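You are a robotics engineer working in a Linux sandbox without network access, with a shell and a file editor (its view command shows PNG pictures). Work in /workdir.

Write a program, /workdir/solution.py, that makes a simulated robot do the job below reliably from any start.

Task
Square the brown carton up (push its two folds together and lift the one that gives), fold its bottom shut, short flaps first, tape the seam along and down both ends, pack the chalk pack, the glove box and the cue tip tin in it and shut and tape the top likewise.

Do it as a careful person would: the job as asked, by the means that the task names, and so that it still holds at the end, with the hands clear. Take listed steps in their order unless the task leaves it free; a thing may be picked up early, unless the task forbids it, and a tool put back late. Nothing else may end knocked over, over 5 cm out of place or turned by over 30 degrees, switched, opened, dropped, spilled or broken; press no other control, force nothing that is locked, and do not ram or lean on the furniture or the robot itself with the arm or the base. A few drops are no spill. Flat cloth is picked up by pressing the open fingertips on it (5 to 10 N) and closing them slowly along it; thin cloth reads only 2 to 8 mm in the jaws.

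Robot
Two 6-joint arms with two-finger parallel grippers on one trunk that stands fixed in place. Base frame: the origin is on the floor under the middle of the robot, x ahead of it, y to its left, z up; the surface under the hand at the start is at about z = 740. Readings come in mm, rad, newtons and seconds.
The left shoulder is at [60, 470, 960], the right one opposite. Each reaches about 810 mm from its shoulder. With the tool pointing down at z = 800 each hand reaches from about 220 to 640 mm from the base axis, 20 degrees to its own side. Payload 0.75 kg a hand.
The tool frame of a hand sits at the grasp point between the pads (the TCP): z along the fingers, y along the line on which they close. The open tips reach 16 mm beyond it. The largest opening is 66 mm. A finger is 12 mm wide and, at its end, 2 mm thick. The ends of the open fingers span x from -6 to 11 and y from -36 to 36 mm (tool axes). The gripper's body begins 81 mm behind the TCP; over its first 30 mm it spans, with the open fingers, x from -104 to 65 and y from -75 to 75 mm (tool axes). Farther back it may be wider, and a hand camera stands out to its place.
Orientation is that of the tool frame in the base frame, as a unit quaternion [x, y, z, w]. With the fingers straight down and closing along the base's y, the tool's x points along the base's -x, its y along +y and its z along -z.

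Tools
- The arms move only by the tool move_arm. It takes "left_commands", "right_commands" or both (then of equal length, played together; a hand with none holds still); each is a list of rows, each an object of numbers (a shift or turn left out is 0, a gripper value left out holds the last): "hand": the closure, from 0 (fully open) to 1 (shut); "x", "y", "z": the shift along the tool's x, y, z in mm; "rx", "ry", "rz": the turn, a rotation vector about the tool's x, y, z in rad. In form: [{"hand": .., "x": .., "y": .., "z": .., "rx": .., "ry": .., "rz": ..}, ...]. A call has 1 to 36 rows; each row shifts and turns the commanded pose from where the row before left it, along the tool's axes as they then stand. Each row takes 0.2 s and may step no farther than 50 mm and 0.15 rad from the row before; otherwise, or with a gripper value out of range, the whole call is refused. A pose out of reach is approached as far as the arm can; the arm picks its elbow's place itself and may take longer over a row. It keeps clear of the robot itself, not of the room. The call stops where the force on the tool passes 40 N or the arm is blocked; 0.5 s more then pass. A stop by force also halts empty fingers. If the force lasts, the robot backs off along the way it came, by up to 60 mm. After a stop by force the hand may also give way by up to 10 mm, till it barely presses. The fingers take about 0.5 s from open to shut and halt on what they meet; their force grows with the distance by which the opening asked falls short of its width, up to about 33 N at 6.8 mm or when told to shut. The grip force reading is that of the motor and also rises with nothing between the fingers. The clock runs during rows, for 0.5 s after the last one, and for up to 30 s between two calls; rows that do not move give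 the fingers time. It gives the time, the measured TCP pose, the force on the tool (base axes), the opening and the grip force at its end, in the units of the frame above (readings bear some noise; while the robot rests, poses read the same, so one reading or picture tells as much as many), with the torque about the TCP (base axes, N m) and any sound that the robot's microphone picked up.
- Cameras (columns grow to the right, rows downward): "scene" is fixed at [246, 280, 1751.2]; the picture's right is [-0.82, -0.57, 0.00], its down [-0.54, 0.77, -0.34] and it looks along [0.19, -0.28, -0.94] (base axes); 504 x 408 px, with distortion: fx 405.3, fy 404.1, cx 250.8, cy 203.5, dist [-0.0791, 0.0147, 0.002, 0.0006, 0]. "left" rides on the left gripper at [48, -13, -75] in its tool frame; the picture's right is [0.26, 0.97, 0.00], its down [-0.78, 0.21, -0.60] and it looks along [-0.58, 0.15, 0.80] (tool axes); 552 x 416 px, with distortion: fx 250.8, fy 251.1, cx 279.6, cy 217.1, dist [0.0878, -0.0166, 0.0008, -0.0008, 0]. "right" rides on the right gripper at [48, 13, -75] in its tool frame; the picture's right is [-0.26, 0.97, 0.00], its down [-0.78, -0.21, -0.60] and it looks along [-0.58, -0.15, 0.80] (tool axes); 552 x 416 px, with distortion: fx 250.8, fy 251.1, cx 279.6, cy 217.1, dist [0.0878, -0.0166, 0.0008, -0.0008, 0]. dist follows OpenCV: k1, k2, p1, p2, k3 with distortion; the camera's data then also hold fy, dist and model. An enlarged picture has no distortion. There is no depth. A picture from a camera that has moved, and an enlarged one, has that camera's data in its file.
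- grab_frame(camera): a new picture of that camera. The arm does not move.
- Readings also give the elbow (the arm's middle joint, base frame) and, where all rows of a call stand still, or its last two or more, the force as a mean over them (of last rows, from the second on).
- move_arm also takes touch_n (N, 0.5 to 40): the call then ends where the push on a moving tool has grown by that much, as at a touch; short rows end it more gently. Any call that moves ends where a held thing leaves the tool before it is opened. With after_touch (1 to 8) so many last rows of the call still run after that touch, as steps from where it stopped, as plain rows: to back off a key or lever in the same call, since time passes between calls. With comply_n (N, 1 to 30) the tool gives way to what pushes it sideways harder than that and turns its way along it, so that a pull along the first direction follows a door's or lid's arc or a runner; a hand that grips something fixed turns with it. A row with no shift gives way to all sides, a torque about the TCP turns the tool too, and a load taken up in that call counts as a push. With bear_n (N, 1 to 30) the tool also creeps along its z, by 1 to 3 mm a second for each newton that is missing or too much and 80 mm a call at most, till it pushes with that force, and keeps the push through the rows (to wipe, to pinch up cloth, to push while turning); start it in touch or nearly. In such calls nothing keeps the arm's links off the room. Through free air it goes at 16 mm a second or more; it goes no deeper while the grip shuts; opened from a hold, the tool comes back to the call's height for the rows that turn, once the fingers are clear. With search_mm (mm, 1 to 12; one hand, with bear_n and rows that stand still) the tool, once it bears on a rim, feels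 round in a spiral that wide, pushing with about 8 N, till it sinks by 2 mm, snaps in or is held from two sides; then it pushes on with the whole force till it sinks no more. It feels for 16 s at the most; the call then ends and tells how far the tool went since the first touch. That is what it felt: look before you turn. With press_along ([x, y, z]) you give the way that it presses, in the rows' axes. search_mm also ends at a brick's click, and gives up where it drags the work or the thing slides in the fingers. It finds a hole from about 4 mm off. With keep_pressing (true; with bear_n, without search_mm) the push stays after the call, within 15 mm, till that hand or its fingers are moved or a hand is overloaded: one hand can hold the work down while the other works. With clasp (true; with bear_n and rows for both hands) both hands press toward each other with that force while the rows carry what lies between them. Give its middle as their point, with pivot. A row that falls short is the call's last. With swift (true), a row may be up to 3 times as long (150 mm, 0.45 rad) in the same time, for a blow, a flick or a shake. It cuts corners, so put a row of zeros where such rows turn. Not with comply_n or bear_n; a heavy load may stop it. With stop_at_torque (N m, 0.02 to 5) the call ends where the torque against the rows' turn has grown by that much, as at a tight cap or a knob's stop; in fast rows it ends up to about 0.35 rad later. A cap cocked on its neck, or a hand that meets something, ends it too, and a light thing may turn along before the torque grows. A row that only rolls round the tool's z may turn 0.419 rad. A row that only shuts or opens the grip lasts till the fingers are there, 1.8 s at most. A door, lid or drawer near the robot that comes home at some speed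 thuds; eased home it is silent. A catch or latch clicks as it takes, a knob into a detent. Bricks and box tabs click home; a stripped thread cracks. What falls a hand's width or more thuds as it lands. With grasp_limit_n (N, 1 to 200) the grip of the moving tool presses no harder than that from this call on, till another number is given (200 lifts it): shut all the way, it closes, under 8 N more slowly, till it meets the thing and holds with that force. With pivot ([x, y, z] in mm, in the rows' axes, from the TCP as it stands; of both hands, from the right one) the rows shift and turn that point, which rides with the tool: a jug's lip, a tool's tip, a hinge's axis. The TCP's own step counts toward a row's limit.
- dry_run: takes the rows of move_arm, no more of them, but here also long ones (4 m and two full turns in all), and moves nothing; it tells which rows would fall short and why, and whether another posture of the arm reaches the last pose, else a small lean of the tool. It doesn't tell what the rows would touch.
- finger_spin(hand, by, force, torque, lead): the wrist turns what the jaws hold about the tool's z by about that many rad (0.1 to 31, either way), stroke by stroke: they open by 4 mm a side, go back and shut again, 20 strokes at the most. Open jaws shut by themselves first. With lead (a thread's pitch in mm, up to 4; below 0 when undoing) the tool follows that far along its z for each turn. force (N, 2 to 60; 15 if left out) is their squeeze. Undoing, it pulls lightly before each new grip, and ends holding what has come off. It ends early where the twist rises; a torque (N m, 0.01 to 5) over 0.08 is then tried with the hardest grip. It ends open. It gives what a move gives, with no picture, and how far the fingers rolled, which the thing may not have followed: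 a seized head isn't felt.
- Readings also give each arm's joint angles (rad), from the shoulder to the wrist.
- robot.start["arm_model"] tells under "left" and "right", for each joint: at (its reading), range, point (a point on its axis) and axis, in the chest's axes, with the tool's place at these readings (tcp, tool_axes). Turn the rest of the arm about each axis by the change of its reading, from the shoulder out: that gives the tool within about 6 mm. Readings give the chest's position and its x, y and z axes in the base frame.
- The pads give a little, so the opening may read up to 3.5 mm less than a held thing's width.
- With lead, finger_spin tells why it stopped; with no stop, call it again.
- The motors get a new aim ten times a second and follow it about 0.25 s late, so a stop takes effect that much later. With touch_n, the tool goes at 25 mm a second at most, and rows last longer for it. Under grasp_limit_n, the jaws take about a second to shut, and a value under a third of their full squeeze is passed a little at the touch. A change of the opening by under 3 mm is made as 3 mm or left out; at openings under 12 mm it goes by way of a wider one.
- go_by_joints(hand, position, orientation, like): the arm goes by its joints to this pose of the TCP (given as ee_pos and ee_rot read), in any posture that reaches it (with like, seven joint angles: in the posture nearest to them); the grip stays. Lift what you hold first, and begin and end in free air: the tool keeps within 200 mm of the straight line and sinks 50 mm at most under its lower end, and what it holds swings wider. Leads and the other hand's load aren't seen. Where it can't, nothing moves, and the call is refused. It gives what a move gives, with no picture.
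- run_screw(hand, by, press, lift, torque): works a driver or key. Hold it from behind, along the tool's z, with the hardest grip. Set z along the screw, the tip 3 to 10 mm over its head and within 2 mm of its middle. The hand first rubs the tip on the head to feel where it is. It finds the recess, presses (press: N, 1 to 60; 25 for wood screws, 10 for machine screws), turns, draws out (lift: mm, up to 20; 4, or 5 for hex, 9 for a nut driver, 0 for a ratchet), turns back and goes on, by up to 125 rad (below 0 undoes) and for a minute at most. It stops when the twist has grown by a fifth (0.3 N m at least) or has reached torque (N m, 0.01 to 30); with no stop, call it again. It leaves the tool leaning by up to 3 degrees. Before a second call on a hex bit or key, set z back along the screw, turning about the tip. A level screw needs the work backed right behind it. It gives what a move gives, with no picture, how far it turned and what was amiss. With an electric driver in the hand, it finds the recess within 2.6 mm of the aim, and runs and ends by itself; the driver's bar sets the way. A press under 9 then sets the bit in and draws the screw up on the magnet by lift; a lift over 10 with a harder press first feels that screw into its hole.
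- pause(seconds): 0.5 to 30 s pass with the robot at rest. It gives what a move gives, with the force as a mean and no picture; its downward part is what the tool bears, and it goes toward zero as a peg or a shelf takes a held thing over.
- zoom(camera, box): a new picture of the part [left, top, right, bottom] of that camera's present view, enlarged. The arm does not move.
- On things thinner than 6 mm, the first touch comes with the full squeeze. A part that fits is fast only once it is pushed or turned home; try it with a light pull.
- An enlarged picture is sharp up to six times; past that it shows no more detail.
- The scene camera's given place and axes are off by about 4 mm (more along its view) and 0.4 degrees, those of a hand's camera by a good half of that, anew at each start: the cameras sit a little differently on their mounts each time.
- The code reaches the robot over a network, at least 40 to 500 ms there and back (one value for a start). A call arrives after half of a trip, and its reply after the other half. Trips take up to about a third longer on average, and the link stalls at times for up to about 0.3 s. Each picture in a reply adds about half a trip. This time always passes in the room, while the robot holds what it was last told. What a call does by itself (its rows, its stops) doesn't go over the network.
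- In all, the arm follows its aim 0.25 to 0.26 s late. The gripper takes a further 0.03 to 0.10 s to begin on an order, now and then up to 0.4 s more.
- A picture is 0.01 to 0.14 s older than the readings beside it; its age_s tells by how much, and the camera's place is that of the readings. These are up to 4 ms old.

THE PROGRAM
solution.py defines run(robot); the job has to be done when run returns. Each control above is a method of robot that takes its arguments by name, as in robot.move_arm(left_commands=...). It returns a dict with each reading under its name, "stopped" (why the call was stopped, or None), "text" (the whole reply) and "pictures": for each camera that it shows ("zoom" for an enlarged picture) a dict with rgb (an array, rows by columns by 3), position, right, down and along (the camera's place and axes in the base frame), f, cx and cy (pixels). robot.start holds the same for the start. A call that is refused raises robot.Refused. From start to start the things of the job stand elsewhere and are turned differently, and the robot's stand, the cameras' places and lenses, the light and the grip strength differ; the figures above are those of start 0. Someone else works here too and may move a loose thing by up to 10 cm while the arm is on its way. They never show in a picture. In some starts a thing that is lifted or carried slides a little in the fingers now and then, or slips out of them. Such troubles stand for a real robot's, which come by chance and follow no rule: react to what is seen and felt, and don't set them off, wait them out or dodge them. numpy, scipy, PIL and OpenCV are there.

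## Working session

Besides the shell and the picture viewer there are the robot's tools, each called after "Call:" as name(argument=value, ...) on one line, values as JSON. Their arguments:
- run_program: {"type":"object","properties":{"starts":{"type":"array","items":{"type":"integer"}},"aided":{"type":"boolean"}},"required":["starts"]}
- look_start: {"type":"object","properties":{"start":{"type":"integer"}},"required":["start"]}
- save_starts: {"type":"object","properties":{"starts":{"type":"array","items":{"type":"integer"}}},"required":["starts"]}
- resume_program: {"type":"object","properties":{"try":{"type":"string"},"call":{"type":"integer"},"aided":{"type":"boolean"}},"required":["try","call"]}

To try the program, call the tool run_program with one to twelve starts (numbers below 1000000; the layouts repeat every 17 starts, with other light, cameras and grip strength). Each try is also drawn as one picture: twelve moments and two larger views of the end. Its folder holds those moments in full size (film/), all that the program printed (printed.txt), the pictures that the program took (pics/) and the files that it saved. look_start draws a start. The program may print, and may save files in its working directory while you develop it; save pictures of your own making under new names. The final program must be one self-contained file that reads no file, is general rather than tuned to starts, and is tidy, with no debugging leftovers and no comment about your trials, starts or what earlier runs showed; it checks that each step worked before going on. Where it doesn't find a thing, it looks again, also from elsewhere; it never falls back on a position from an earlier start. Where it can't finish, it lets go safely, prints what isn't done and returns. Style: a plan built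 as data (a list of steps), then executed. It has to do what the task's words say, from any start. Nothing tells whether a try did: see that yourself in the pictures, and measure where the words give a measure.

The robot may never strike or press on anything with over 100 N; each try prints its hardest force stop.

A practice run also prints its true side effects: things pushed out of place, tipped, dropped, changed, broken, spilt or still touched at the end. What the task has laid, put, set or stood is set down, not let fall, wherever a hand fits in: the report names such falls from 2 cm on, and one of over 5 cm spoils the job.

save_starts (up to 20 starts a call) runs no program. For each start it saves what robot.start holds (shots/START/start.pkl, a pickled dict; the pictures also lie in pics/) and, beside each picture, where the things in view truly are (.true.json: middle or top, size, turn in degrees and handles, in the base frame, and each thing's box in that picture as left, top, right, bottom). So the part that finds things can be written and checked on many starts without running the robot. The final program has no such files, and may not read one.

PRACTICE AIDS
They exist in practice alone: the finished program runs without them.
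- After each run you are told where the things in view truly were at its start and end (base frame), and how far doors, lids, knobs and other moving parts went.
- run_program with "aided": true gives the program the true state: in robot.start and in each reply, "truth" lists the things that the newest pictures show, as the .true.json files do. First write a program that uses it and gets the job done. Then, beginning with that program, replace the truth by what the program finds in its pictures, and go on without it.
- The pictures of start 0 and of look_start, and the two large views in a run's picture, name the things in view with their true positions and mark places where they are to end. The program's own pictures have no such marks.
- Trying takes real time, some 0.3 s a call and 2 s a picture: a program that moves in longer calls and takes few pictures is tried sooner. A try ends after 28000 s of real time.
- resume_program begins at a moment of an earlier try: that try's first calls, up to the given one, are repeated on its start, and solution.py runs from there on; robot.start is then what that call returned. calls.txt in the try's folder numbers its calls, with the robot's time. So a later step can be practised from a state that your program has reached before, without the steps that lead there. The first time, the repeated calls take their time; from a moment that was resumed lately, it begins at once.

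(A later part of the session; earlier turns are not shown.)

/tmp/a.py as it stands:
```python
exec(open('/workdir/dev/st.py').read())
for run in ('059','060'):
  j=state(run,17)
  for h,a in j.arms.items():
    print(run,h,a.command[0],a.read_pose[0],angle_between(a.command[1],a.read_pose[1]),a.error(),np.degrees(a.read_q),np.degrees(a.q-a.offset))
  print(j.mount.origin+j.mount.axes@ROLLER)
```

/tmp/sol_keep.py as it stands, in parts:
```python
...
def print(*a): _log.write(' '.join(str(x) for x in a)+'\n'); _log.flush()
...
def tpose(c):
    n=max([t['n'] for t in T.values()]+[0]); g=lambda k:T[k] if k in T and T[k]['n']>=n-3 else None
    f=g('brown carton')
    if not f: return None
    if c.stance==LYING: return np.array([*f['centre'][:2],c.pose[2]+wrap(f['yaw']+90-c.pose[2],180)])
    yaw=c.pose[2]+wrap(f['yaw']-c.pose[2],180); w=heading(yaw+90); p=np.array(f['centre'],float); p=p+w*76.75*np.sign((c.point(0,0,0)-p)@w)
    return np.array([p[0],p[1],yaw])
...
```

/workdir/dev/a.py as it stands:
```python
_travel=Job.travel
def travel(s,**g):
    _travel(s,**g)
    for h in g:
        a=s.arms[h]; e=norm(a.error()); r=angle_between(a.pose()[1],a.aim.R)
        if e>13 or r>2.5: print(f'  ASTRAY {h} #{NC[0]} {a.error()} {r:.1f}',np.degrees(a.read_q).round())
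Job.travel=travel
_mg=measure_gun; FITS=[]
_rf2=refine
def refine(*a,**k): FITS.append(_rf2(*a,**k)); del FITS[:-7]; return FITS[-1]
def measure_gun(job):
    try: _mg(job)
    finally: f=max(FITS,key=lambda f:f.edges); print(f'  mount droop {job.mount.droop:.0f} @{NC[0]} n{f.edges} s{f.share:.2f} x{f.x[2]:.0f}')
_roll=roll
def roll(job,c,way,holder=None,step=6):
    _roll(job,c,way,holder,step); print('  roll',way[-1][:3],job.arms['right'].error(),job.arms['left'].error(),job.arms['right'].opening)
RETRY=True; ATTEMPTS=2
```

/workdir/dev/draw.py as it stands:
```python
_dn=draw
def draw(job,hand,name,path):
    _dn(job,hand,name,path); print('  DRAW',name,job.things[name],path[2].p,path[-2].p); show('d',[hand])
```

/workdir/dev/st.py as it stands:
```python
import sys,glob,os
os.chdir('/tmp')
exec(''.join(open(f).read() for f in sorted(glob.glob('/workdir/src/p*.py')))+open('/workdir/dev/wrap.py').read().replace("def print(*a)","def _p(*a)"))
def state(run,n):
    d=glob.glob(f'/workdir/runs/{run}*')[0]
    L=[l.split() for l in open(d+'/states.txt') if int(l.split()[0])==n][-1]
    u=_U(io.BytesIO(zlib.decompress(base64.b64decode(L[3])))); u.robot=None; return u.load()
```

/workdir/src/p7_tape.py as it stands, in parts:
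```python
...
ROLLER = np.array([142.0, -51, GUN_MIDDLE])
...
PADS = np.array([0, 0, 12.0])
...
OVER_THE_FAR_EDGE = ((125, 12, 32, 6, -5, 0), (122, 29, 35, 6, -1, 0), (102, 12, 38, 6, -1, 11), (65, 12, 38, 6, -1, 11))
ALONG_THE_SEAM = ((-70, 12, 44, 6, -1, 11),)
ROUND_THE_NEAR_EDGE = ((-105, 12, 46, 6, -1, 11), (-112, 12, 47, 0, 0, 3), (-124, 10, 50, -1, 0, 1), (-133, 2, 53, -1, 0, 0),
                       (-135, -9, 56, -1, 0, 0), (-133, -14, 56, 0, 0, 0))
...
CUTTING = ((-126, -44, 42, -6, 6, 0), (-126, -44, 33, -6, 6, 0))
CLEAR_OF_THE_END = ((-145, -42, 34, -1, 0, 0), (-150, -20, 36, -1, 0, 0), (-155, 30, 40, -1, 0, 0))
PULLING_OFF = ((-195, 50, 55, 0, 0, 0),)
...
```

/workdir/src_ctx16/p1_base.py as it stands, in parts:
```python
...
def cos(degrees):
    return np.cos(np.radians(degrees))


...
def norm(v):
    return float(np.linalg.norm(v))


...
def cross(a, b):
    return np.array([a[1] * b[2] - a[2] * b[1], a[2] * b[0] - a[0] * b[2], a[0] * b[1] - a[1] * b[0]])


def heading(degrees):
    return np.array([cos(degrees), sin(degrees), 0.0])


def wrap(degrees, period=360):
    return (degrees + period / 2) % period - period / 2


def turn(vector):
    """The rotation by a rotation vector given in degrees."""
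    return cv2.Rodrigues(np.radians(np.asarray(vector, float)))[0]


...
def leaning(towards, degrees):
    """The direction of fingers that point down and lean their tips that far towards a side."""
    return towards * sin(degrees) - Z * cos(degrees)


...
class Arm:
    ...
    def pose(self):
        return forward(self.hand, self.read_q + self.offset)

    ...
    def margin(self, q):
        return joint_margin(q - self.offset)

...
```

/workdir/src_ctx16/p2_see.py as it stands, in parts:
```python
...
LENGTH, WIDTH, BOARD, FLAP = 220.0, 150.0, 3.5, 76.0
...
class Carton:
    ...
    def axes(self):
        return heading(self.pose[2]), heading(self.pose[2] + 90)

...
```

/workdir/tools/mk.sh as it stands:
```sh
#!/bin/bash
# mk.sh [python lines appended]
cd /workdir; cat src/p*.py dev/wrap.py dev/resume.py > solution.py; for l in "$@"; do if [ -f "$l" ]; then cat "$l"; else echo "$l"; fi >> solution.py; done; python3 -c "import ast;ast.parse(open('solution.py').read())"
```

View /tmp/m.png

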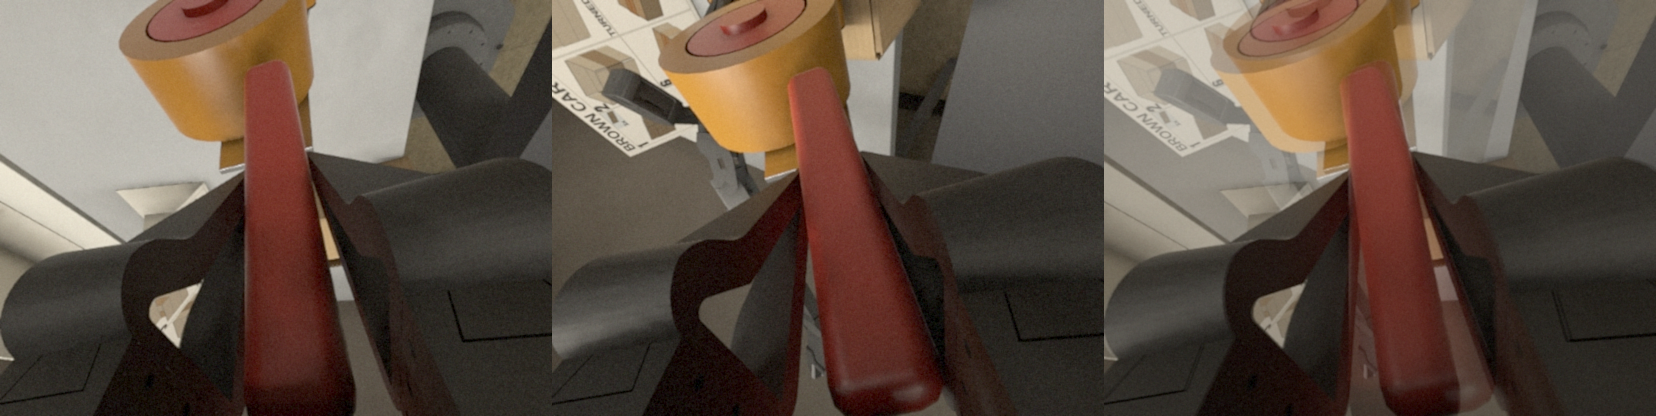

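```bash
cd /workdir; cat > dev/tilt.py <<'EOF'
def gun_truth():
    t=T['red tape gun']; C=np.array(t['centre'],float); H=np.array(t['handles'][0],float); v=C-H
    lean=np.degrees(np.arctan2(norm(v[:2]),-v[2]))-12.6
    x=leaning(heading(t['yaw']),lean); r=cross(heading(t['yaw']),Z); y0=cross(r,x)
    s=np.clip((cos(t['tilt']))/y0[2],-1,1); z=r*np.sqrt(1-s*s)+y0*s
    return C,np.column_stack([x,cross(z,x),z]),lean
def gstat(job,tag):
    job.robot.grab_frame(camera='scene'); t=T.get('red tape gun')
    if not t or t['n']!=NC[0]: job.robot.grab_frame(camera='right'); t=T.get('red tape gun')
    c=job.carton; tp=tpose(c); tp=c.pose if tp is None else tp
    C,A,lean=gun_truth(); loc=lambda p:(turn(-Z*tp[2])@(p-np.r_[tp[:2],c.crease+BOARD/2]))
    ro=loc(C+A@[142,-51,0]); ha=loc(np.array(t['handles'][0],float))
    a=job.arms['right']; p,R=a.pose(); B=R@job.mount.axes; pr=loc(p+R@(job.mount.origin+job.mount.axes@ROLLER)); ph=loc(p+R@PADS)
    ax=lambda M:wrap(np.degrees(np.arctan2(M[1,2],M[0,2]))+90-tp[2])
    print(f"  G {tag} #{NC[0]} true tilt {t['tilt']-90} axis {ax(A):.0f} lean {lean:.0f} roller {ro} handle_y {ha[1]:.0f} | read tilt {-np.degrees(np.arcsin(B[2,2])):.1f} axis {ax(B):.1f} roller_y {pr[1]:.0f} handle_y {ph[1]:.0f} marg {a.margin(a.q):.0f}")
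def roll(job,c,way,holder=None,step=6):
    if way is ALONG_THE_SEAM:
        a=np.array(OVER_THE_FAR_EDGE[-1],float); b=np.array(way[0],float)
        _roll(job,c,(tuple((a+b)/2),),holder,step); gstat(job,'mid')
    if way[0]==ROUND_THE_NEAR_EDGE[0]: gstat(job,'held')
    _roll(job,c,way,holder,step)
    if way is not CLEAR_OF_THE_END and way is not CUTTING and way is not PULLING_OFF: gstat(job,str(way[-1][0]))
EOF
tools/mk.sh dev/a.py dev/draw.py dev/tilt.py "ATTEMPTS=3" "LAST=16"
```

```text
(no output)
```

Call:
run_program(starts=[104,102,103,105,106,107,108,109,110,111], aided=true)

```text
start 104: the program ran to its end; ended at 914 s after 525 calls; force stops 0; side effects: tape gun is still touched; picture: runs/111_start104/film.png
truly, at the start (base frame, mm): brown carton middle [438.0, -87.0, 742.0], turned -85.0 degrees; chalk pack middle [570.0, 246.0, 753.0], turned 94.0 degrees; brown carton inside top [394.0, -91.0, 818.0], turned -85.0 degrees; glove box middle [458.0, 222.0, 756.0], turned 12.0 degrees; cue tip tin middle [424.0, 88.0, 752.0], turned 31.0 degrees; brown carton front bottom flap middle [350.0, -95.0, 742.0], turned to 0.0 degrees (shut 90.0, open 0.0); brown carton left bottom flap middle [351.0, -60.0, 748.0], turned to 0.0 degrees (shut 90.0, open 0.0); brown carton back bottom flap middle [363.0, -245.0, 751.0], turned to 0.0 degrees (shut 90.0, open 0.0); brown carton left wall middle [435.0, -52.0, 748.0], turned to 2.0 degrees (shut 90.0, open 0.0); brown carton back wall middle [452.0, -237.0, 751.0], turned to 178.0 degrees (shut 90.0, open 0.0); brown carton right bottom flap middle [370.0, -279.0, 744.0], turned to -0.0 degrees (shut 90.0, open 0.0); brown carton right wall middle [455.0, -272.0, 744.0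], turned to 2.0 degrees (shut 90.0, open 0.0); brown carton left top flap middle [520.0, -45.0, 748.0], turned to 0.0 degrees (shut 90.0, open 0.0); brown carton front top flap middle [527.0, -79.0, 742.0], turned to 0.0 degrees (shut 90.0, open 0.0); brown carton back top flap middle [540.0, -229.0, 751.0], turned to 0.0 degrees (shut 90.0, open 0.0); brown carton right top flap middle [539.0, -264.0, 744.0], turned to -0.0 degrees (shut 90.0, open 0.0)
truly, at the end (base frame, mm): brown carton middle [368.0, -40.0, 792.0], turned 7.0 degrees; chalk pack middle [461.0, -93.0, 760.0], turned -82.0 degrees; brown carton inside top [377.0, -116.0, 748.0], turned 7.0 degrees; glove box middle [406.0, -93.0, 762.0], turned 100.0 degrees; red tape gun middle [503.0, -339.0, 992.0], turned 43.0 degrees; brown carton front top flap middle [373.0, -78.0, 843.0], turned to 90.3 degrees (shut 90.0, open 0.0); brown carton right top flap middle [454.0, -109.0, 839.0], turned to 90.2 degrees (shut 90.0, open 0.0); brown carton back top flap middle [388.0, -154.0, 843.0], turned to 90.3 degrees (shut 90.0, open 0.0); brown carton left top flap middle [307.0, -123.0, 839.0], turned to 90.1 degrees (shut 90.0, open 0.0); brown carton front bottom flap middle [373.0, -78.0, 742.0], turned to 90.0 degrees (shut 90.0, open 0.0); brown carton back wall middle [393.0, -192.0, 792.0], turned to 92.6 degrees (shut 90.0, open 0.0); brown carton right bottom flap middle [454.0, -109.0, 745.0], turned to 89.7 degrees (shut 90.0, open 0.0); brown carton left wall middle [269.0, -130.0, 792.0], turned to 87.4 degrees (shut 90.0, open 0.0); brown carton back bottom flap middle [388.0, -154.0, 742.0], turned to 90.0 degrees (shut 90.0, open 0.0); leaflet middle [772.0, -27.0, 873.0], turned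 -94.0 degrees
truly, parts that move: brown carton front bottom flap turns from 90 (shut) to 0 (open) degrees: 0 at the start, -0.8 to 90.3 on the way, 90 at the end; brown carton left bottom flap turns from 90 (shut) to 0 (open) degrees: 0 at the start, 0 to 150.2 on the way, 89.7 at the end; brown carton back bottom flap turns from 90 (shut) to 0 (open) degrees: 0 at the start, 0 to 90.3 on the way, 90 at the end; brown carton left wall turns from 90 (shut) to 0 (open) degrees: 2 at the start, 2 to 135 on the way, 87.4 at the end; brown carton back wall turns from 90 (shut) to 0 (open) degrees: 178 at the start, 45 to 178 on the way, 92.6 at the end; brown carton right bottom flap turns from 90 (shut) to 0 (open) degrees: -0 at the start, -0 to 150.2 on the way, 89.7 at the end; brown carton right wall turns from 90 (shut) to 0 (open) degrees: 2 at the start, 2 to 135 on the way, 87.4 at the end; brown carton left top flap turns from 90 (shut) to 0 (open) degrees: 0 at the start, 0 to 151.1 on the way, 90.1 at the end

start 102: the program ran to its end; ended at 605 s after 367 calls; force stops 0; side effects: none; picture: runs/111_start102/film.png
truly, at the start (base frame, mm): brown carton middle [453.0, -30.0, 742.0], turned -91.0 degrees; chalk pack middle [568.0, 332.0, 753.0], turned 122.0 degrees; brown carton inside top [408.0, -29.0, 818.0], turned -91.0 degrees; glove box middle [475.0, 191.0, 756.0], turned 31.0 degrees; cue tip tin middle [331.0, 147.0, 752.0], turned -173.0 degrees; brown carton back bottom flap middle [361.0, -178.0, 751.0], turned to 0.0 degrees (shut 90.0, open 0.0); brown carton front bottom flap middle [364.0, -28.0, 742.0], turned to 0.0 degrees (shut 90.0, open 0.0); brown carton left bottom flap middle [369.0, 7.0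, 748.0], turned to 0.0 degrees (shut 90.0, open 0.0); brown carton back wall middle [450.0, -180.0, 751.0], turned to 178.0 degrees (shut 90.0, open 0.0); brown carton left wall middle [454.0, 5.0, 748.0], turned to 2.0 degrees (shut 90.0, open 0.0); brown carton back top flap middle [539.0, -182.0, 751.0], turned to 0.0 degrees (shut 90.0, open 0.0); brown carton front top flap middle [542.0, -32.0, 742.0], turned to 0.0 degrees (shut 90.0, open 0.0); brown carton left top flap middle [539.0, 3.0, 748.0], turned to 0.0 degrees (shut 90.0, open 0.0); leaflet middle [754.0, -109.0, 873.0], turned -95.0 degrees
truly, at the end (base frame, mm): brown carton middle [352.0, -206.0, 866.0], turned -2.0 degrees; chalk pack middle [568.0, 332.0, 753.0], turned 122.0 degrees; brown carton inside top [355.0, -129.0, 911.0], turned -2.0 degrees; cue tip tin middle [342.0, 221.0, 752.0], turned 175.0 degrees; red tape gun middle [332.0, -522.0, 769.0], turned -26.0 degrees; brown carton back bottom flap middle [363.0, -91.0, 917.0], turned to 90.3 degrees (shut 90.0, open 0.0); brown carton right bottom flap middle [432.0, -130.0, 913.0], turned to 90.0 degrees (shut 90.0, open 0.0); brown carton front bottom flap middle [354.0, -168.0, 917.0], turned to 90.3 degrees (shut 90.0, open 0.0); brown carton back wall middle [365.0, -52.0, 866.0], turned to 92.6 degrees (shut 90.0, open 0.0); brown carton left bottom flap middle [285.0, -128.0, 913.0], turned to 90.2 degrees (shut 90.0, open 0.0); brown carton right wall middle [470.0, -133.0, 866.0], turned to 87.4 degrees (shut 90.0, open 0.0); brown carton front top flap middle [352.0, -205.0, 778.0], turned to 1.7 degrees (shut 90.0, open 0.0); brown carton left wall middle [247.0, -125.0, 866.0], turned to 87.4 degrees (shut 90.0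, open 0.0); brown carton back top flap middle [365.0, -53.0, 778.0], turned to 1.0 degrees (shut 90.0, open 0.0); brown carton right top flap middle [470.0, -133.0, 782.0], turned to -0.0 degrees (shut 90.0, open 0.0); brown carton left top flap middle [247.0, -125.0, 782.0], turned to -0.0 degrees (shut 90.0, open 0.0)
truly, parts that move: brown carton back bottom flap turns from 90 (shut) to 0 (open) degrees: 0 at the start, -0.1 to 90.3 on the way, 90.3 at the end; brown carton front bottom flap turns from 90 (shut) to 0 (open) degrees: 0 at the start, -1.8 to 90.3 on the way, 90.3 at the end; brown carton left bottom flap turns from 90 (shut) to 0 (open) degrees: 0 at the start, 0 to 149.8 on the way, 90.2 at the end; brown carton back wall turns from 90 (shut) to 0 (open) degrees: 178 at the start, 45 to 178 on the way, 92.6 at the end; brown carton left wall turns from 90 (shut) to 0 (open) degrees: 2 at the start, 2 to 135 on the way, 87.4 at the end; brown carton back top flap turns from 90 (shut) to 0 (open) degrees: 0 at the start, -1.2 to 3.8 on the way, 1 at the end; brown carton front top flap turns from 90 (shut) to 0 (open) degrees: 0 at the start, -0.8 to 3.9 on the way, 1.7 at the end; brown carton left top flap turns from 90 (shut) to 0 (open) degrees: 0 at the start, 0 to 0 on the way, -0 at the end

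start 103: the program ran to its end; ended at 938 s after 429 calls; force stops 0; side effects: tape gun is still touched; picture: runs/111_start103/film.png
truly, at the start (base frame, mm): brown carton middle [384.0, -36.0, 742.0], turned -93.0 degrees; chalk pack middle [556.0, 270.0, 753.0], turned -160.0 degrees; brown carton inside top [340.0, -34.0, 818.0], turned -93.0 degrees; glove box middle [427.0, 231.0, 756.0], turned -108.0 degrees; cue tip tin middle [412.0, 334.0, 752.0], turned -95.0 degrees; brown carton left wall middle [386.0, -1.0, 748.0], turned to 2.0 degrees (shut 90.0, open 0.0); brown carton front bottom flap middle [296.0, -32.0, 742.0], turned to 0.0 degrees (shut 90.0, open 0.0); brown carton left bottom flap middle [301.0, 3.0, 748.0], turned to 0.0 degrees (shut 90.0, open 0.0); brown carton back wall middle [378.0, -186.0, 751.0], turned to 178.0 degrees (shut 90.0, open 0.0); brown carton back bottom flap middle [289.0, -182.0, 751.0], turned to 0.0 degrees (shut 90.0, open 0.0); brown carton left top flap middle [471.0, -5.0, 748.0], turned to 0.0 degrees (shut 90.0, open 0.0); brown carton front top flap middle [473.0, -40.0, 742.0], turned to 0.0 degrees (shut 90.0, open 0.0); brown carton back top flap middle [467.0, -190.0, 751.0], turned to 0.0 degrees (shut 90.0, open 0.0)
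truly, at the end (base frame, mm): brown carton middle [371.0, -41.0, 792.0], turned 5.0 degrees; chalk pack middle [463.0, -88.0, 760.0], turned -82.0 degrees; brown carton inside top [378.0, -117.0, 748.0], turned 5.0 degrees; glove box middle [406.0, -94.0, 762.0], turned 98.0 degrees; red tape gun middle [502.0, -346.0, 990.0], turned 42.0 degrees; brown carton front top flap middle [374.0, -79.0, 843.0], turned to 90.3 degrees (shut 90.0, open 0.0); brown carton right top flap middle [454.0, -112.0, 839.0], turned to 90.2 degrees (shut 90.0, open 0.0); brown carton back top flap middle [388.0, -155.0, 843.0], turned to 90.2 degrees (shut 90.0, open 0.0); brown carton left top flap middle [307.0, -122.0, 839.0], turned to 90.1 degrees (shut 90.0, open 0.0); brown carton right bottom flap middle [454.0, -112.0, 745.0], turned to 89.7 degrees (shut 90.0, open 0.0); brown carton front bottom flap middle [374.0, -79.0, 742.0], turned to 90.0 degrees (shut 90.0, open 0.0); brown carton back wall middle [391.0, -193.0, 792.0], turned to 92.5 degrees (shut 90.0, open 0.0); brown carton back bottom flap middle [388.0, -155.0, 742.0], turned to 90.0 degrees (shut 90.0, open 0.0); brown carton left wall middle [270.0, -127.0, 792.0], turned to 87.5 degrees (shut 90.0, open 0.0); leaflet middle [785.0, -151.0, 873.0], turned -81.0 degrees
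truly, parts that move: brown carton left wall turns from 90 (shut) to 0 (open) degrees: 2 at the start, 2 to 135 on the way, 87.5 at the end; brown carton front bottom flap turns from 90 (shut) to 0 (open) degrees: 0 at the start, -1.8 to 90.3 on the way, 90 at the end; brown carton left bottom flap turns from 90 (shut) to 0 (open) degrees: 0 at the start, 0 to 150.3 on the way, 89.7 at the end; brown carton back wall turns from 90 (shut) to 0 (open) degrees: 178 at the start, 45 to 178 on the way, 92.5 at the end; brown carton back bottom flap turns from 90 (shut) to 0 (open) degrees: 0 at the start, 0 to 90.3 on the way, 90 at the end; brown carton left top flap turns from 90 (shut) to 0 (open) degrees: 0 at the start, 0 to 150.9 on the way, 90.1 at the end; brown carton front top flap turns from 90 (shut) to 0 (open) degrees: 0 at the start, -45.6 to 90.3 on the way, 90.3 at the end; brown carton back top flap turns from 90 (shut) to 0 (open) degrees: 0 at the start, -49.3 to 90.3 on the way, 90.2 at the end

start 105: the program ran to its end; ended at 843 s after 478 calls; force stops 0; side effects: tape gun is still touched; picture: runs/111_start105/film.png
truly, at the start (base frame, mm): brown carton middle [405.0, -55.0, 742.0], turned -90.0 degrees; chalk pack middle [589.0, 180.0, 753.0], turned 60.0 degrees; brown carton inside top [360.0, -55.0, 818.0], turned -90.0 degrees; glove box middle [482.0, 286.0, 756.0], turned -53.0 degrees; cue tip tin middle [297.0, 103.0, 752.0], turned 47.0 degrees; brown carton left bottom flap middle [320.0, -20.0, 748.0], turned to 0.0 degrees (shut 90.0, open 0.0); brown carton front bottom flap middle [316.0, -55.0, 742.0], turned to 0.0 degrees (shut 90.0, open 0.0); brown carton back bottom flap middle [316.0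, -205.0, 751.0], turned to 0.0 degrees (shut 90.0, open 0.0); brown carton left wall middle [405.0, -20.0, 748.0], turned to 2.0 degrees (shut 90.0, open 0.0); brown carton back wall middle [405.0, -205.0, 751.0], turned to 178.0 degrees (shut 90.0, open 0.0); brown carton left top flap middle [490.0, -20.0, 748.0], turned to 0.0 degrees (shut 90.0, open 0.0); brown carton front top flap middle [494.0, -55.0, 742.0], turned to 0.0 degrees (shut 90.0, open 0.0); brown carton back top flap middle [494.0, -205.0, 751.0], turned to 0.0 degrees (shut 90.0, open 0.0)
truly, at the end (base frame, mm): brown carton middle [361.0, -44.0, 792.0], turned 5.0 degrees; chalk pack middle [453.0, -102.0, 760.0], turned -83.0 degrees; brown carton inside top [368.0, -120.0, 748.0], turned 5.0 degrees; glove box middle [396.0, -96.0, 762.0], turned 98.0 degrees; brown carton front top flap middle [364.0, -82.0, 843.0], turned to 90.3 degrees (shut 90.0, open 0.0); red tape gun middle [493.0, -351.0, 990.0], turned 60.0 degrees; brown carton right top flap middle [444.0, -115.0, 839.0], turned to 90.1 degrees (shut 90.0, open 0.0); brown carton back top flap middle [377.0, -158.0, 843.0], turned to 90.2 degrees (shut 90.0, open 0.0); brown carton left top flap middle [297.0, -126.0, 839.0], turned to 90.0 degrees (shut 90.0, open 0.0); brown carton right wall middle [482.0, -110.0, 792.0], turned to 87.5 degrees (shut 90.0, open 0.0); brown carton front bottom flap middle [364.0, -82.0, 742.0], turned to 90.0 degrees (shut 90.0, open 0.0); brown carton right bottom flap middle [444.0, -115.0, 745.0], turned to 89.7 degrees (shut 90.0, open 0.0); brown carton back wall middle [381.0, -196.0, 792.0], turned to 92.5 degrees (shut 90.0, open 0.0); brown carton left wall middle [259.0, -131.0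, 792.0], turned to 87.5 degrees (shut 90.0, open 0.0); brown carton back bottom flap middle [377.0, -158.0, 742.0], turned to 90.0 degrees (shut 90.0, open 0.0); leaflet middle [779.0, -130.0, 873.0], turned -90.0 degrees
truly, parts that move: brown carton left bottom flap turns from 90 (shut) to 0 (open) degrees: 0 at the start, 0 to 150.3 on the way, 89.7 at the end; brown carton front bottom flap turns from 90 (shut) to 0 (open) degrees: 0 at the start, -1.8 to 90.3 on the way, 90 at the end; brown carton back bottom flap turns from 90 (shut) to 0 (open) degrees: 0 at the start, -1.5 to 90.3 on the way, 90 at the end; brown carton left wall turns from 90 (shut) to 0 (open) degrees: 2 at the start, 2 to 135 on the way, 87.5 at the end; brown carton back wall turns from 90 (shut) to 0 (open) degrees: 178 at the start, 45 to 178 on the way, 92.5 at the end; brown carton left top flap turns from 90 (shut) to 0 (open) degrees: 0 at the start, 0 to 150.4 on the way, 90 at the end; brown carton front top flap turns from 90 (shut) to 0 (open) degrees: 0 at the start, -49.2 to 90.3 on the way, 90.3 at the end; brown carton back top flap turns from 90 (shut) to 0 (open) degrees: 0 at the start, -49.4 to 90.3 on the way, 90.2 at the end

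start 106: the program ran to its end; ended at 845 s after 461 calls; force stops 0; side effects: tape gun is still touched; picture: runs/111_start106/film.png
truly, at the start (base frame, mm): brown carton middle [424.0, -56.0, 742.0], turned -114.0 degrees; chalk pack middle [512.0, 155.0, 753.0], turned -159.0 degrees; brown carton inside top [383.0, -38.0, 818.0], turned -114.0 degrees; glove box middle [352.0, 291.0, 756.0], turned -149.0 degrees; cue tip tin middle [283.0, 110.0, 752.0], turned -2.0 degrees; brown carton back bottom flap middle [283.0, -158.0, 751.0], turned to 0.0 degrees (shut 90.0, open 0.0); brown carton back wall middle [364.0, -193.0, 751.0], turned to 178.0 degrees (shut 90.0, open 0.0); brown carton front bottom flap middle [343.0, -20.0, 742.0], turned to 0.0 degrees (shut 90.0, open 0.0); brown carton left bottom flap middle [361.0, 10.0, 748.0], turned to 0.0 degrees (shut 90.0, open 0.0); brown carton left wall middle [438.0, -24.0, 748.0], turned to 2.0 degrees (shut 90.0, open 0.0); brown carton back top flap middle [446.0, -229.0, 751.0], turned to 0.0 degrees (shut 90.0, open 0.0); brown carton front top flap middle [506.0, -91.0, 742.0], turned to 0.0 degrees (shut 90.0, open 0.0); brown carton left top flap middle [516.0, -58.0, 748.0], turned to 0.0 degrees (shut 90.0, open 0.0); leaflet middle [731.0, -142.0, 873.0], turned -88.0 degrees; red tape gun middle [483.0, -450.0, 769.0], turned 1.0 degrees
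truly, at the end (base frame, mm): brown carton middle [370.0, -38.0, 792.0], turned 6.0 degrees; chalk pack middle [460.0, -93.0, 760.0], turned -86.0 degrees; brown carton inside top [378.0, -114.0, 748.0], turned 6.0 degrees; glove box middle [406.0, -89.0, 762.0], turned -82.0 degrees; brown carton front top flap middle [374.0, -76.0, 843.0], turned to 90.3 degrees (shut 90.0, open 0.0); red tape gun middle [498.0, -343.0, 990.0], turned 45.0 degrees; brown carton right top flap middle [453.0, -108.0, 839.0], turned to 90.0 degrees (shut 90.0, open 0.0); brown carton back top flap middle [385.0, -152.0, 843.0], turned to 90.3 degrees (shut 90.0, open 0.0); brown carton left top flap middle [306.0, -121.0, 839.0], turned to 90.1 degrees (shut 90.0, open 0.0); brown carton right wall middle [491.0, -103.0, 792.0], turned to 88.5 degrees (shut 90.0, open 0.0); brown carton right bottom flap middle [453.0, -108.0, 745.0], turned to 89.7 degrees (shut 90.0, open 0.0); brown carton front bottom flap middle [374.0, -76.0, 742.0], turned to 90.0 degrees (shut 90.0, open 0.0); brown carton back wall middle [389.0, -190.0, 792.0], turned to 91.5 degrees (shut 90.0, open 0.0); brown carton left wall middle [268.0, -126.0, 792.0], turned to 88.5 degrees (shut 90.0, open 0.0); brown carton back bottom flap middle [385.0, -152.0, 742.0], turned to 90.0 degrees (shut 90.0, open 0.0); leaflet middle [731.0, -142.0, 873.0], turned -88.0 degrees
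truly, parts that move: brown carton back bottom flap turns from 90 (shut) to 0 (open) degrees: 0 at the start, 0 to 90.3 on the way, 90 at the end; brown carton back wall turns from 90 (shut) to 0 (open) degrees: 178 at the start, 45 to 178 on the way, 91.5 at the end; brown carton front bottom flap turns from 90 (shut) to 0 (open) degrees: 0 at the start, -1.9 to 90.3 on the way, 90 at the end; brown carton left bottom flap turns from 90 (shut) to 0 (open) degrees: 0 at the start, 0 to 150.2 on the way, 89.7 at the end; brown carton left wall turns from 90 (shut) to 0 (open) degrees: 2 at the start, 2 to 135 on the way, 88.5 at the end; brown carton back top flap turns from 90 (shut) to 0 (open) degrees: 0 at the start, -44.7 to 90.3 on the way, 90.3 at the end; brown carton front top flap turns from 90 (shut) to 0 (open) degrees: 0 at the start, -47.8 to 90.3 on the way, 90.3 at the end; brown carton left top flap turns from 90 (shut) to 0 (open) degrees: 0 at the start, 0 to 151.1 on the way, 90.1 at the end

start 107: the program ran to its end; ended at 915 s after 471 calls; force stops 0; side effects: tape gun is still touched; picture: runs/111_start107/film.png
truly, at the start (base frame, mm): brown carton middle [424.0, -86.0, 742.0], turned -88.0 degrees; chalk pack middle [672.0, 221.0, 753.0], turned -28.0 degrees; brown carton inside top [380.0, -88.0, 818.0], turned -88.0 degrees; glove box middle [469.0, 90.0, 756.0], turned 34.0 degrees; cue tip tin middle [347.0, 236.0, 752.0], turned -24.0 degrees; brown carton back wall middle [431.0, -236.0, 751.0], turned to 178.0 degrees (shut 90.0, open 0.0); brown carton back bottom flap middle [342.0, -240.0, 751.0], turned to 0.0 degrees (shut 90.0, open 0.0); brown carton front bottom flap middle [335.0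, -90.0, 742.0], turned to 0.0 degrees (shut 90.0, open 0.0); brown carton left wall middle [423.0, -51.0, 748.0], turned to 2.0 degrees (shut 90.0, open 0.0); brown carton left bottom flap middle [338.0, -55.0, 748.0], turned to 0.0 degrees (shut 90.0, open 0.0); brown carton back top flap middle [519.0, -232.0, 751.0], turned to 0.0 degrees (shut 90.0, open 0.0); brown carton front top flap middle [513.0, -83.0, 742.0], turned to 0.0 degrees (shut 90.0, open 0.0); brown carton left top flap middle [508.0, -48.0, 748.0], turned to 0.0 degrees (shut 90.0, open 0.0); leaflet middle [726.0, -97.0, 873.0], turned -93.0 degrees; red tape gun middle [501.0, -470.0, 769.0], turned 25.0 degrees
truly, at the end (base frame, mm): brown carton middle [366.0, -35.0, 792.0], turned 6.0 degrees; chalk pack middle [459.0, -83.0, 760.0], turned 99.0 degrees; brown carton inside top [374.0, -111.0, 748.0], turned 6.0 degrees; glove box middle [403.0, -86.0, 762.0], turned 100.0 degrees; red tape gun middle [502.0, -344.0, 983.0], turned 42.0 degrees; brown carton front top flap middle [370.0, -73.0, 843.0], turned to 90.3 degrees (shut 90.0, open 0.0); brown carton right top flap middle [451.0, -105.0, 839.0], turned to 90.0 degrees (shut 90.0, open 0.0); brown carton back top flap middle [385.0, -149.0, 843.0], turned to 90.3 degrees (shut 90.0, open 0.0); brown carton left top flap middle [304.0, -118.0, 839.0], turned to 90.0 degrees (shut 90.0, open 0.0); brown carton right wall middle [489.0, -99.0, 792.0], turned to 87.4 degrees (shut 90.0, open 0.0); brown carton front bottom flap middle [370.0, -73.0, 742.0], turned to 90.0 degrees (shut 90.0, open 0.0); brown carton right bottom flap middle [451.0, -105.0, 745.0], turned to 89.7 degrees (shut 90.0, open 0.0); brown carton back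 wall middle [389.0, -187.0, 792.0], turned to 92.6 degrees (shut 90.0, open 0.0); brown carton left wall middle [266.0, -123.0, 792.0], turned to 87.4 degrees (shut 90.0, open 0.0); brown carton back bottom flap middle [385.0, -149.0, 742.0], turned to 90.0 degrees (shut 90.0, open 0.0); leaflet middle [726.0, -97.0, 873.0], turned -93.0 degrees
truly, parts that move: brown carton back wall turns from 90 (shut) to 0 (open) degrees: 178 at the start, 45.1 to 178 on the way, 92.6 at the end; brown carton back bottom flap turns from 90 (shut) to 0 (open) degrees: 0 at the start, -1.4 to 90.3 on the way, 90 at the end; brown carton front bottom flap turns from 90 (shut) to 0 (open) degrees: 0 at the start, -2.9 to 90.3 on the way, 90 at the end; brown carton left wall turns from 90 (shut) to 0 (open) degrees: 2 at the start, 2 to 134.9 on the way, 87.4 at the end; brown carton left bottom flap turns from 90 (shut) to 0 (open) degrees: 0 at the start, 0 to 149.5 on the way, 89.7 at the end; brown carton back top flap turns from 90 (shut) to 0 (open) degrees: 0 at the start, -51 to 90.3 on the way, 90.3 at the end; brown carton front top flap turns from 90 (shut) to 0 (open) degrees: 0 at the start, -54.1 to 90.3 on the way, 90.3 at the end; brown carton left top flap turns from 90 (shut) to 0 (open) degrees: 0 at the start, 0 to 149.9 on the way, 90 at the end

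start 108: the program ran to its end; ended at 998 s after 484 calls; force stops 0; side effects: tape gun is still touched; picture: runs/111_start108/film.png
truly, at the start (base frame, mm): brown carton middle [455.0, -55.0, 742.0], turned -90.0 degrees; chalk pack middle [668.0, 146.0, 753.0], turned 9.0 degrees; brown carton inside top [410.0, -55.0, 818.0], turned -90.0 degrees; glove box middle [440.0, 253.0, 756.0], turned 138.0 degrees; cue tip tin middle [547.0, 111.0, 752.0], turned -84.0 degrees; brown carton back bottom flap middle [366.0, -205.0, 751.0], turned to 0.0 degrees (shut 90.0, open 0.0); brown carton front bottom flap middle [366.0, -55.0, 742.0], turned to 0.0 degrees (shut 90.0, open 0.0); brown carton back wall middle [455.0, -205.0, 751.0], turned to 178.0 degrees (shut 90.0, open 0.0); brown carton left bottom flap middle [370.0, -20.0, 748.0], turned to 0.0 degrees (shut 90.0, open 0.0); brown carton left wall middle [455.0, -20.0, 748.0], turned to 2.0 degrees (shut 90.0, open 0.0); brown carton back top flap middle [544.0, -205.0, 751.0], turned to 0.0 degrees (shut 90.0, open 0.0); brown carton front top flap middle [544.0, -55.0, 742.0], turned to 0.0 degrees (shut 90.0, open 0.0); brown carton left top flap middle [540.0, -20.0, 748.0], turned to 0.0 degrees (shut 90.0, open 0.0); red tape gun middle [484.0, -463.0, 769.0], turned 5.0 degrees
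truly, at the end (base frame, mm): brown carton middle [374.0, -39.0, 792.0], turned 6.0 degrees; chalk pack middle [466.0, -94.0, 760.0], turned -84.0 degrees; brown carton inside top [383.0, -115.0, 748.0], turned 6.0 degrees; glove box middle [412.0, -91.0, 762.0], turned 100.0 degrees; brown carton front top flap middle [378.0, -77.0, 843.0], turned to 90.3 degrees (shut 90.0, open 0.0); brown carton right top flap middle [458.0, -108.0, 839.0], turned to 90.0 degrees (shut 90.0, open 0.0); red tape gun middle [512.0, -343.0, 984.0], turned 36.0 degrees; brown carton back top flap middle [391.0, -153.0, 843.0], turned to 90.3 degrees (shut 90.0, open 0.0); brown carton left top flap middle [312.0, -122.0, 839.0], turned to 90.0 degrees (shut 90.0, open 0.0); brown carton right wall middle [496.0, -103.0, 792.0], turned to 88.2 degrees (shut 90.0, open 0.0); brown carton front bottom flap middle [378.0, -77.0, 742.0], turned to 90.0 degrees (shut 90.0, open 0.0); brown carton back wall middle [395.0, -191.0, 792.0], turned to 91.8 degrees (shut 90.0, open 0.0); brown carton right bottom flap middle [458.0, -108.0, 745.0], turned to 89.7 degrees (shut 90.0, open 0.0); brown carton left wall middle [274.0, -127.0, 792.0], turned to 88.2 degrees (shut 90.0, open 0.0); brown carton back bottom flap middle [391.0, -153.0, 742.0], turned to 90.0 degrees (shut 90.0, open 0.0); leaflet middle [829.0, -130.0, 873.0], turned -90.0 degrees
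truly, parts that move: brown carton back bottom flap turns from 90 (shut) to 0 (open) degrees: 0 at the start, 0 to 90.3 on the way, 90 at the end; brown carton front bottom flap turns from 90 (shut) to 0 (open) degrees: 0 at the start, -1.8 to 90.3 on the way, 90 at the end; brown carton back wall turns from 90 (shut) to 0 (open) degrees: 178 at the start, 45 to 178 on the way, 91.8 at the end; brown carton left bottom flap turns from 90 (shut) to 0 (open) degrees: 0 at the start, 0 to 149.6 on the way, 89.7 at the end; brown carton left wall turns from 90 (shut) to 0 (open) degrees: 2 at the start, 2 to 135 on the way, 88.2 at the end; brown carton back top flap turns from 90 (shut) to 0 (open) degrees: 0 at the start, -48.7 to 90.3 on the way, 90.3 at the end; brown carton front top flap turns from 90 (shut) to 0 (open) degrees: 0 at the start, -52.6 to 90.3 on the way, 90.3 at the end; brown carton left top flap turns from 90 (shut) to 0 (open) degrees: 0 at the start, 0 to 150.6 on the way, 90 at the end

start 109: the program ran to its end; ended at 863 s after 461 calls; force stops 0; side effects: tape gun is still touched; picture: runs/111_start109/film.png
truly, at the start (base frame, mm): brown carton middle [344.0, -6.0, 742.0], turned -88.0 degrees; chalk pack middle [432.0, 296.0, 753.0], turned -161.0 degrees; brown carton inside top [300.0, -8.0, 818.0], turned -88.0 degrees; glove box middle [658.0, 180.0, 756.0], turned 106.0 degrees; cue tip tin middle [549.0, -10.0, 752.0], turned -177.0 degrees; brown carton back wall middle [350.0, -156.0, 751.0], turned to 178.0 degrees (shut 90.0, open 0.0); brown carton back bottom flap middle [261.0, -159.0, 751.0], turned to 0.0 degrees (shut 90.0, open 0.0); brown carton back top flap middle [439.0, -152.0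, 751.0], turned to 0.0 degrees (shut 90.0, open 0.0); brown carton left wall middle [343.0, 29.0, 748.0], turned to 2.0 degrees (shut 90.0, open 0.0); brown carton front bottom flap middle [256.0, -9.0, 742.0], turned to 0.0 degrees (shut 90.0, open 0.0); brown carton front top flap middle [433.0, -3.0, 742.0], turned to 0.0 degrees (shut 90.0, open 0.0); brown carton left bottom flap middle [258.0, 26.0, 748.0], turned to 0.0 degrees (shut 90.0, open 0.0); brown carton left top flap middle [428.0, 32.0, 748.0], turned to 0.0 degrees (shut 90.0, open 0.0); red tape gun middle [437.0, -422.0, 769.0], turned 0.0 degrees; leaflet middle [770.0, -133.0, 873.0], turned -80.0 degrees
truly, at the end (base frame, mm): brown carton middle [369.0, -36.0, 792.0], turned 6.0 degrees; chalk pack middle [460.0, -91.0, 760.0], turned -86.0 degrees; brown carton inside top [377.0, -112.0, 748.0], turned 6.0 degrees; glove box middle [405.0, -88.0, 762.0], turned -82.0 degrees; red tape gun middle [500.0, -338.0, 992.0], turned 22.0 degrees; brown carton front top flap middle [373.0, -74.0, 843.0], turned to 90.3 degrees (shut 90.0, open 0.0); brown carton right top flap middle [453.0, -106.0, 839.0], turned to 90.2 degrees (shut 90.0, open 0.0); brown carton back top flap middle [387.0, -150.0, 843.0], turned to 90.2 degrees (shut 90.0, open 0.0); brown carton left top flap middle [306.0, -118.0, 839.0], turned to 90.0 degrees (shut 90.0, open 0.0); brown carton right bottom flap middle [453.0, -106.0, 745.0], turned to 89.7 degrees (shut 90.0, open 0.0); brown carton front bottom flap middle [373.0, -74.0, 742.0], turned to 90.0 degrees (shut 90.0, open 0.0); brown carton back wall middle [391.0, -188.0, 792.0], turned to 92.5 degrees (shut 90.0, open 0.0); brown carton back bottom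 flap middle [387.0, -150.0, 742.0], turned to 90.0 degrees (shut 90.0, open 0.0); brown carton left wall middle [269.0, -124.0, 792.0], turned to 87.5 degrees (shut 90.0, open 0.0); leaflet middle [770.0, -133.0, 873.0], turned -80.0 degrees
truly, parts that move: brown carton back wall turns from 90 (shut) to 0 (open) degrees: 178 at the start, 45 to 178 on the way, 92.5 at the end; brown carton back bottom flap turns from 90 (shut) to 0 (open) degrees: 0 at the start, 0 to 90.3 on the way, 90 at the end; brown carton back top flap turns from 90 (shut) to 0 (open) degrees: 0 at the start, -48.5 to 90.3 on the way, 90.2 at the end; brown carton left wall turns from 90 (shut) to 0 (open) degrees: 2 at the start, 2 to 135 on the way, 87.5 at the end; brown carton front bottom flap turns from 90 (shut) to 0 (open) degrees: 0 at the start, -1.4 to 90.3 on the way, 90 at the end; brown carton front top flap turns from 90 (shut) to 0 (open) degrees: 0 at the start, -48.1 to 90.3 on the way, 90.3 at the end; brown carton left bottom flap turns from 90 (shut) to 0 (open) degrees: 0 at the start, 0 to 149.9 on the way, 89.7 at the end; brown carton left top flap turns from 90 (shut) to 0 (open) degrees: 0 at the start, 0 to 150.9 on the way, 90 at the end

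start 110: the program ran to its end; ended at 853 s after 500 calls; force stops 0; side effects: tape gun is still touched; picture: runs/111_start110/film.png
truly, at the start (base frame, mm): brown carton middle [455.0, -55.0, 742.0], turned -90.0 degrees; chalk pack middle [616.0, 193.0, 753.0], turned -109.0 degrees; brown carton inside top [410.0, -55.0, 818.0], turned -90.0 degrees; glove box middle [497.0, 154.0, 756.0], turned -129.0 degrees; cue tip tin middle [409.0, 254.0, 752.0], turned 49.0 degrees; brown carton front bottom flap middle [366.0, -55.0, 742.0], turned to 0.0 degrees (shut 90.0, open 0.0); brown carton left bottom flap middle [370.0, -20.0, 748.0], turned to 0.0 degrees (shut 90.0, open 0.0); brown carton back bottom flap middle [366.0, -205.0, 751.0], turned to 0.0 degrees (shut 90.0, open 0.0); brown carton left wall middle [455.0, -20.0, 748.0], turned to 2.0 degrees (shut 90.0, open 0.0); brown carton back wall middle [455.0, -205.0, 751.0], turned to 178.0 degrees (shut 90.0, open 0.0); brown carton right bottom flap middle [370.0, -240.0, 744.0], turned to -0.0 degrees (shut 90.0, open 0.0); brown carton right wall middle [455.0, -240.0, 744.0], turned to 2.0 degrees (shut 90.0, open 0.0); brown carton left top flap middle [540.0, -20.0, 748.0], turned to 0.0 degrees (shut 90.0, open 0.0); brown carton front top flap middle [544.0, -55.0, 742.0], turned to 0.0 degrees (shut 90.0, open 0.0); brown carton back top flap middle [544.0, -205.0, 751.0], turned to 0.0 degrees (shut 90.0, open 0.0)
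truly, at the end (base frame, mm): brown carton middle [359.0, -42.0, 792.0], turned 6.0 degrees; chalk pack middle [450.0, -95.0, 760.0], turned -86.0 degrees; brown carton inside top [368.0, -119.0, 748.0], turned 6.0 degrees; glove box middle [393.0, -97.0, 762.0], turned 98.0 degrees; red tape gun middle [491.0, -343.0, 989.0], turned 55.0 degrees; brown carton front top flap middle [364.0, -80.0, 843.0], turned to 90.3 degrees (shut 90.0, open 0.0); brown carton right top flap middle [444.0, -112.0, 839.0], turned to 90.1 degrees (shut 90.0, open 0.0); brown carton back top flap middle [378.0, -156.0, 843.0], turned to 90.2 degrees (shut 90.0, open 0.0); brown carton right wall middle [482.0, -106.0, 792.0], turned to 87.4 degrees (shut 90.0, open 0.0); brown carton left top flap middle [297.0, -125.0, 839.0], turned to 90.0 degrees (shut 90.0, open 0.0); brown carton right bottom flap middle [444.0, -112.0, 745.0], turned to 89.7 degrees (shut 90.0, open 0.0); brown carton front bottom flap middle [364.0, -80.0, 742.0], turned to 90.0 degrees (shut 90.0, open 0.0); brown carton back wall middle [382.0, -194.0, 792.0], turned to 92.6 degrees (shut 90.0, open 0.0); brown carton left wall middle [260.0, -130.0, 792.0], turned to 87.4 degrees (shut 90.0, open 0.0); brown carton back bottom flap middle [378.0, -156.0, 742.0], turned to 90.0 degrees (shut 90.0, open 0.0); leaflet middle [829.0, -130.0, 873.0], turned -90.0 degrees
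truly, parts that move: brown carton front bottom flap turns from 90 (shut) to 0 (open) degrees: 0 at the start, -1.8 to 90.3 on the way, 90 at the end; brown carton left bottom flap turns from 90 (shut) to 0 (open) degrees: 0 at the start, 0 to 149.8 on the way, 89.7 at the end; brown carton back bottom flap turns from 90 (shut) to 0 (open) degrees: 0 at the start, 0 to 90.3 on the way, 90 at the end; brown carton left wall turns from 90 (shut) to 0 (open) degrees: 2 at the start, 2 to 135 on the way, 87.4 at the end; brown carton back wall turns from 90 (shut) to 0 (open) degrees: 178 at the start, 45 to 178 on the way, 92.6 at the end; brown carton right bottom flap turns from 90 (shut) to 0 (open) degrees: -0 at the start, -0 to 150 on the way, 89.7 at the end; brown carton right wall turns from 90 (shut) to 0 (open) degrees: 2 at the start, 2 to 135 on the way, 87.4 at the end; brown carton left top flap turns from 90 (shut) to 0 (open) degrees: 0 at the start, 0 to 150.5 on the way, 90 at the end

start 111: the program ran to its end; ended at 963 s after 571 calls; force stops 0; side effects: tape gun is still touched; picture: runs/111_start111/film.png
truly, at the start (base frame, mm): brown carton middle [419.0, -29.0, 742.0], turned -76.0 degrees; chalk pack middle [553.0, 288.0, 753.0], turned -11.0 degrees; brown carton inside top [376.0, -40.0, 818.0], turned -76.0 degrees; glove box middle [359.0, 341.0, 756.0], turned 113.0 degrees; cue tip tin middle [397.0, 142.0, 752.0], turned -5.0 degrees; brown carton left bottom flap middle [328.0, -16.0, 748.0], turned to 0.0 degrees (shut 90.0, open 0.0); brown carton front bottom flap middle [333.0, -51.0, 742.0], turned to 0.0 degrees (shut 90.0, open 0.0); brown carton left wall middle [410.0, 5.0, 748.0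], turned to 2.0 degrees (shut 90.0, open 0.0); brown carton left top flap middle [493.0, 26.0, 748.0], turned to 0.0 degrees (shut 90.0, open 0.0); brown carton back bottom flap middle [370.0, -196.0, 751.0], turned to 0.0 degrees (shut 90.0, open 0.0); brown carton front top flap middle [505.0, -7.0, 742.0], turned to 0.0 degrees (shut 90.0, open 0.0); brown carton back wall middle [456.0, -174.0, 751.0], turned to 178.0 degrees (shut 90.0, open 0.0); brown carton right bottom flap middle [382.0, -229.0, 744.0], turned to -0.0 degrees (shut 90.0, open 0.0); brown carton right wall middle [465.0, -209.0, 744.0], turned to 2.0 degrees (shut 90.0, open 0.0); brown carton back top flap middle [542.0, -153.0, 751.0], turned to 0.0 degrees (shut 90.0, open 0.0)
truly, at the end (base frame, mm): brown carton middle [368.0, -40.0, 792.0], turned 6.0 degrees; chalk pack middle [461.0, -99.0, 760.0], turned 96.0 degrees; brown carton inside top [377.0, -116.0, 748.0], turned 6.0 degrees; glove box middle [405.0, -93.0, 762.0], turned -81.0 degrees; brown carton front top flap middle [373.0, -78.0, 843.0], turned to 90.3 degrees (shut 90.0, open 0.0); red tape gun middle [504.0, -349.0, 993.0], turned 28.0 degrees; brown carton right top flap middle [454.0, -109.0, 839.0], turned to 90.0 degrees (shut 90.0, open 0.0); brown carton back top flap middle [388.0, -154.0, 843.0], turned to 90.3 degrees (shut 90.0, open 0.0); brown carton left top flap middle [307.0, -122.0, 839.0], turned to 90.0 degrees (shut 90.0, open 0.0); brown carton right wall middle [491.0, -103.0, 792.0], turned to 87.5 degrees (shut 90.0, open 0.0); brown carton front bottom flap middle [373.0, -78.0, 742.0], turned to 90.0 degrees (shut 90.0, open 0.0); brown carton right bottom flap middle [454.0, -109.0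, 745.0], turned to 89.7 degrees (shut 90.0, open 0.0); brown carton back wall middle [392.0, -192.0, 792.0], turned to 92.5 degrees (shut 90.0, open 0.0); brown carton left wall middle [269.0, -128.0, 792.0], turned to 87.5 degrees (shut 90.0, open 0.0); brown carton back bottom flap middle [388.0, -154.0, 742.0], turned to 90.0 degrees (shut 90.0, open 0.0); leaflet middle [792.0, 14.0, 873.0], turned -80.0 degrees
truly, parts that move: brown carton left bottom flap turns from 90 (shut) to 0 (open) degrees: 0 at the start, 0 to 150.3 on the way, 89.7 at the end; brown carton front bottom flap turns from 90 (shut) to 0 (open) degrees: 0 at the start, -1.5 to 90.3 on the way, 90 at the end; brown carton left wall turns from 90 (shut) to 0 (open) degrees: 2 at the start, 2 to 135 on the way, 87.5 at the end; brown carton left top flap turns from 90 (shut) to 0 (open) degrees: 0 at the start, 0 to 150.8 on the way, 90 at the end; brown carton back bottom flap turns from 90 (shut) to 0 (open) degrees: 0 at the start, 0 to 90.3 on the way, 90 at the end; brown carton front top flap turns from 90 (shut) to 0 (open) degrees: 0 at the start, -49.3 to 90.3 on the way, 90.3 at the end; brown carton back wall turns from 90 (shut) to 0 (open) degrees: 178 at the start, 45 to 178 on the way, 92.5 at the end; brown carton right bottom flap turns from 90 (shut) to 0 (open) degrees: -0 at the start, -0 to 150.1 on the way, 89.7 at the end
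```

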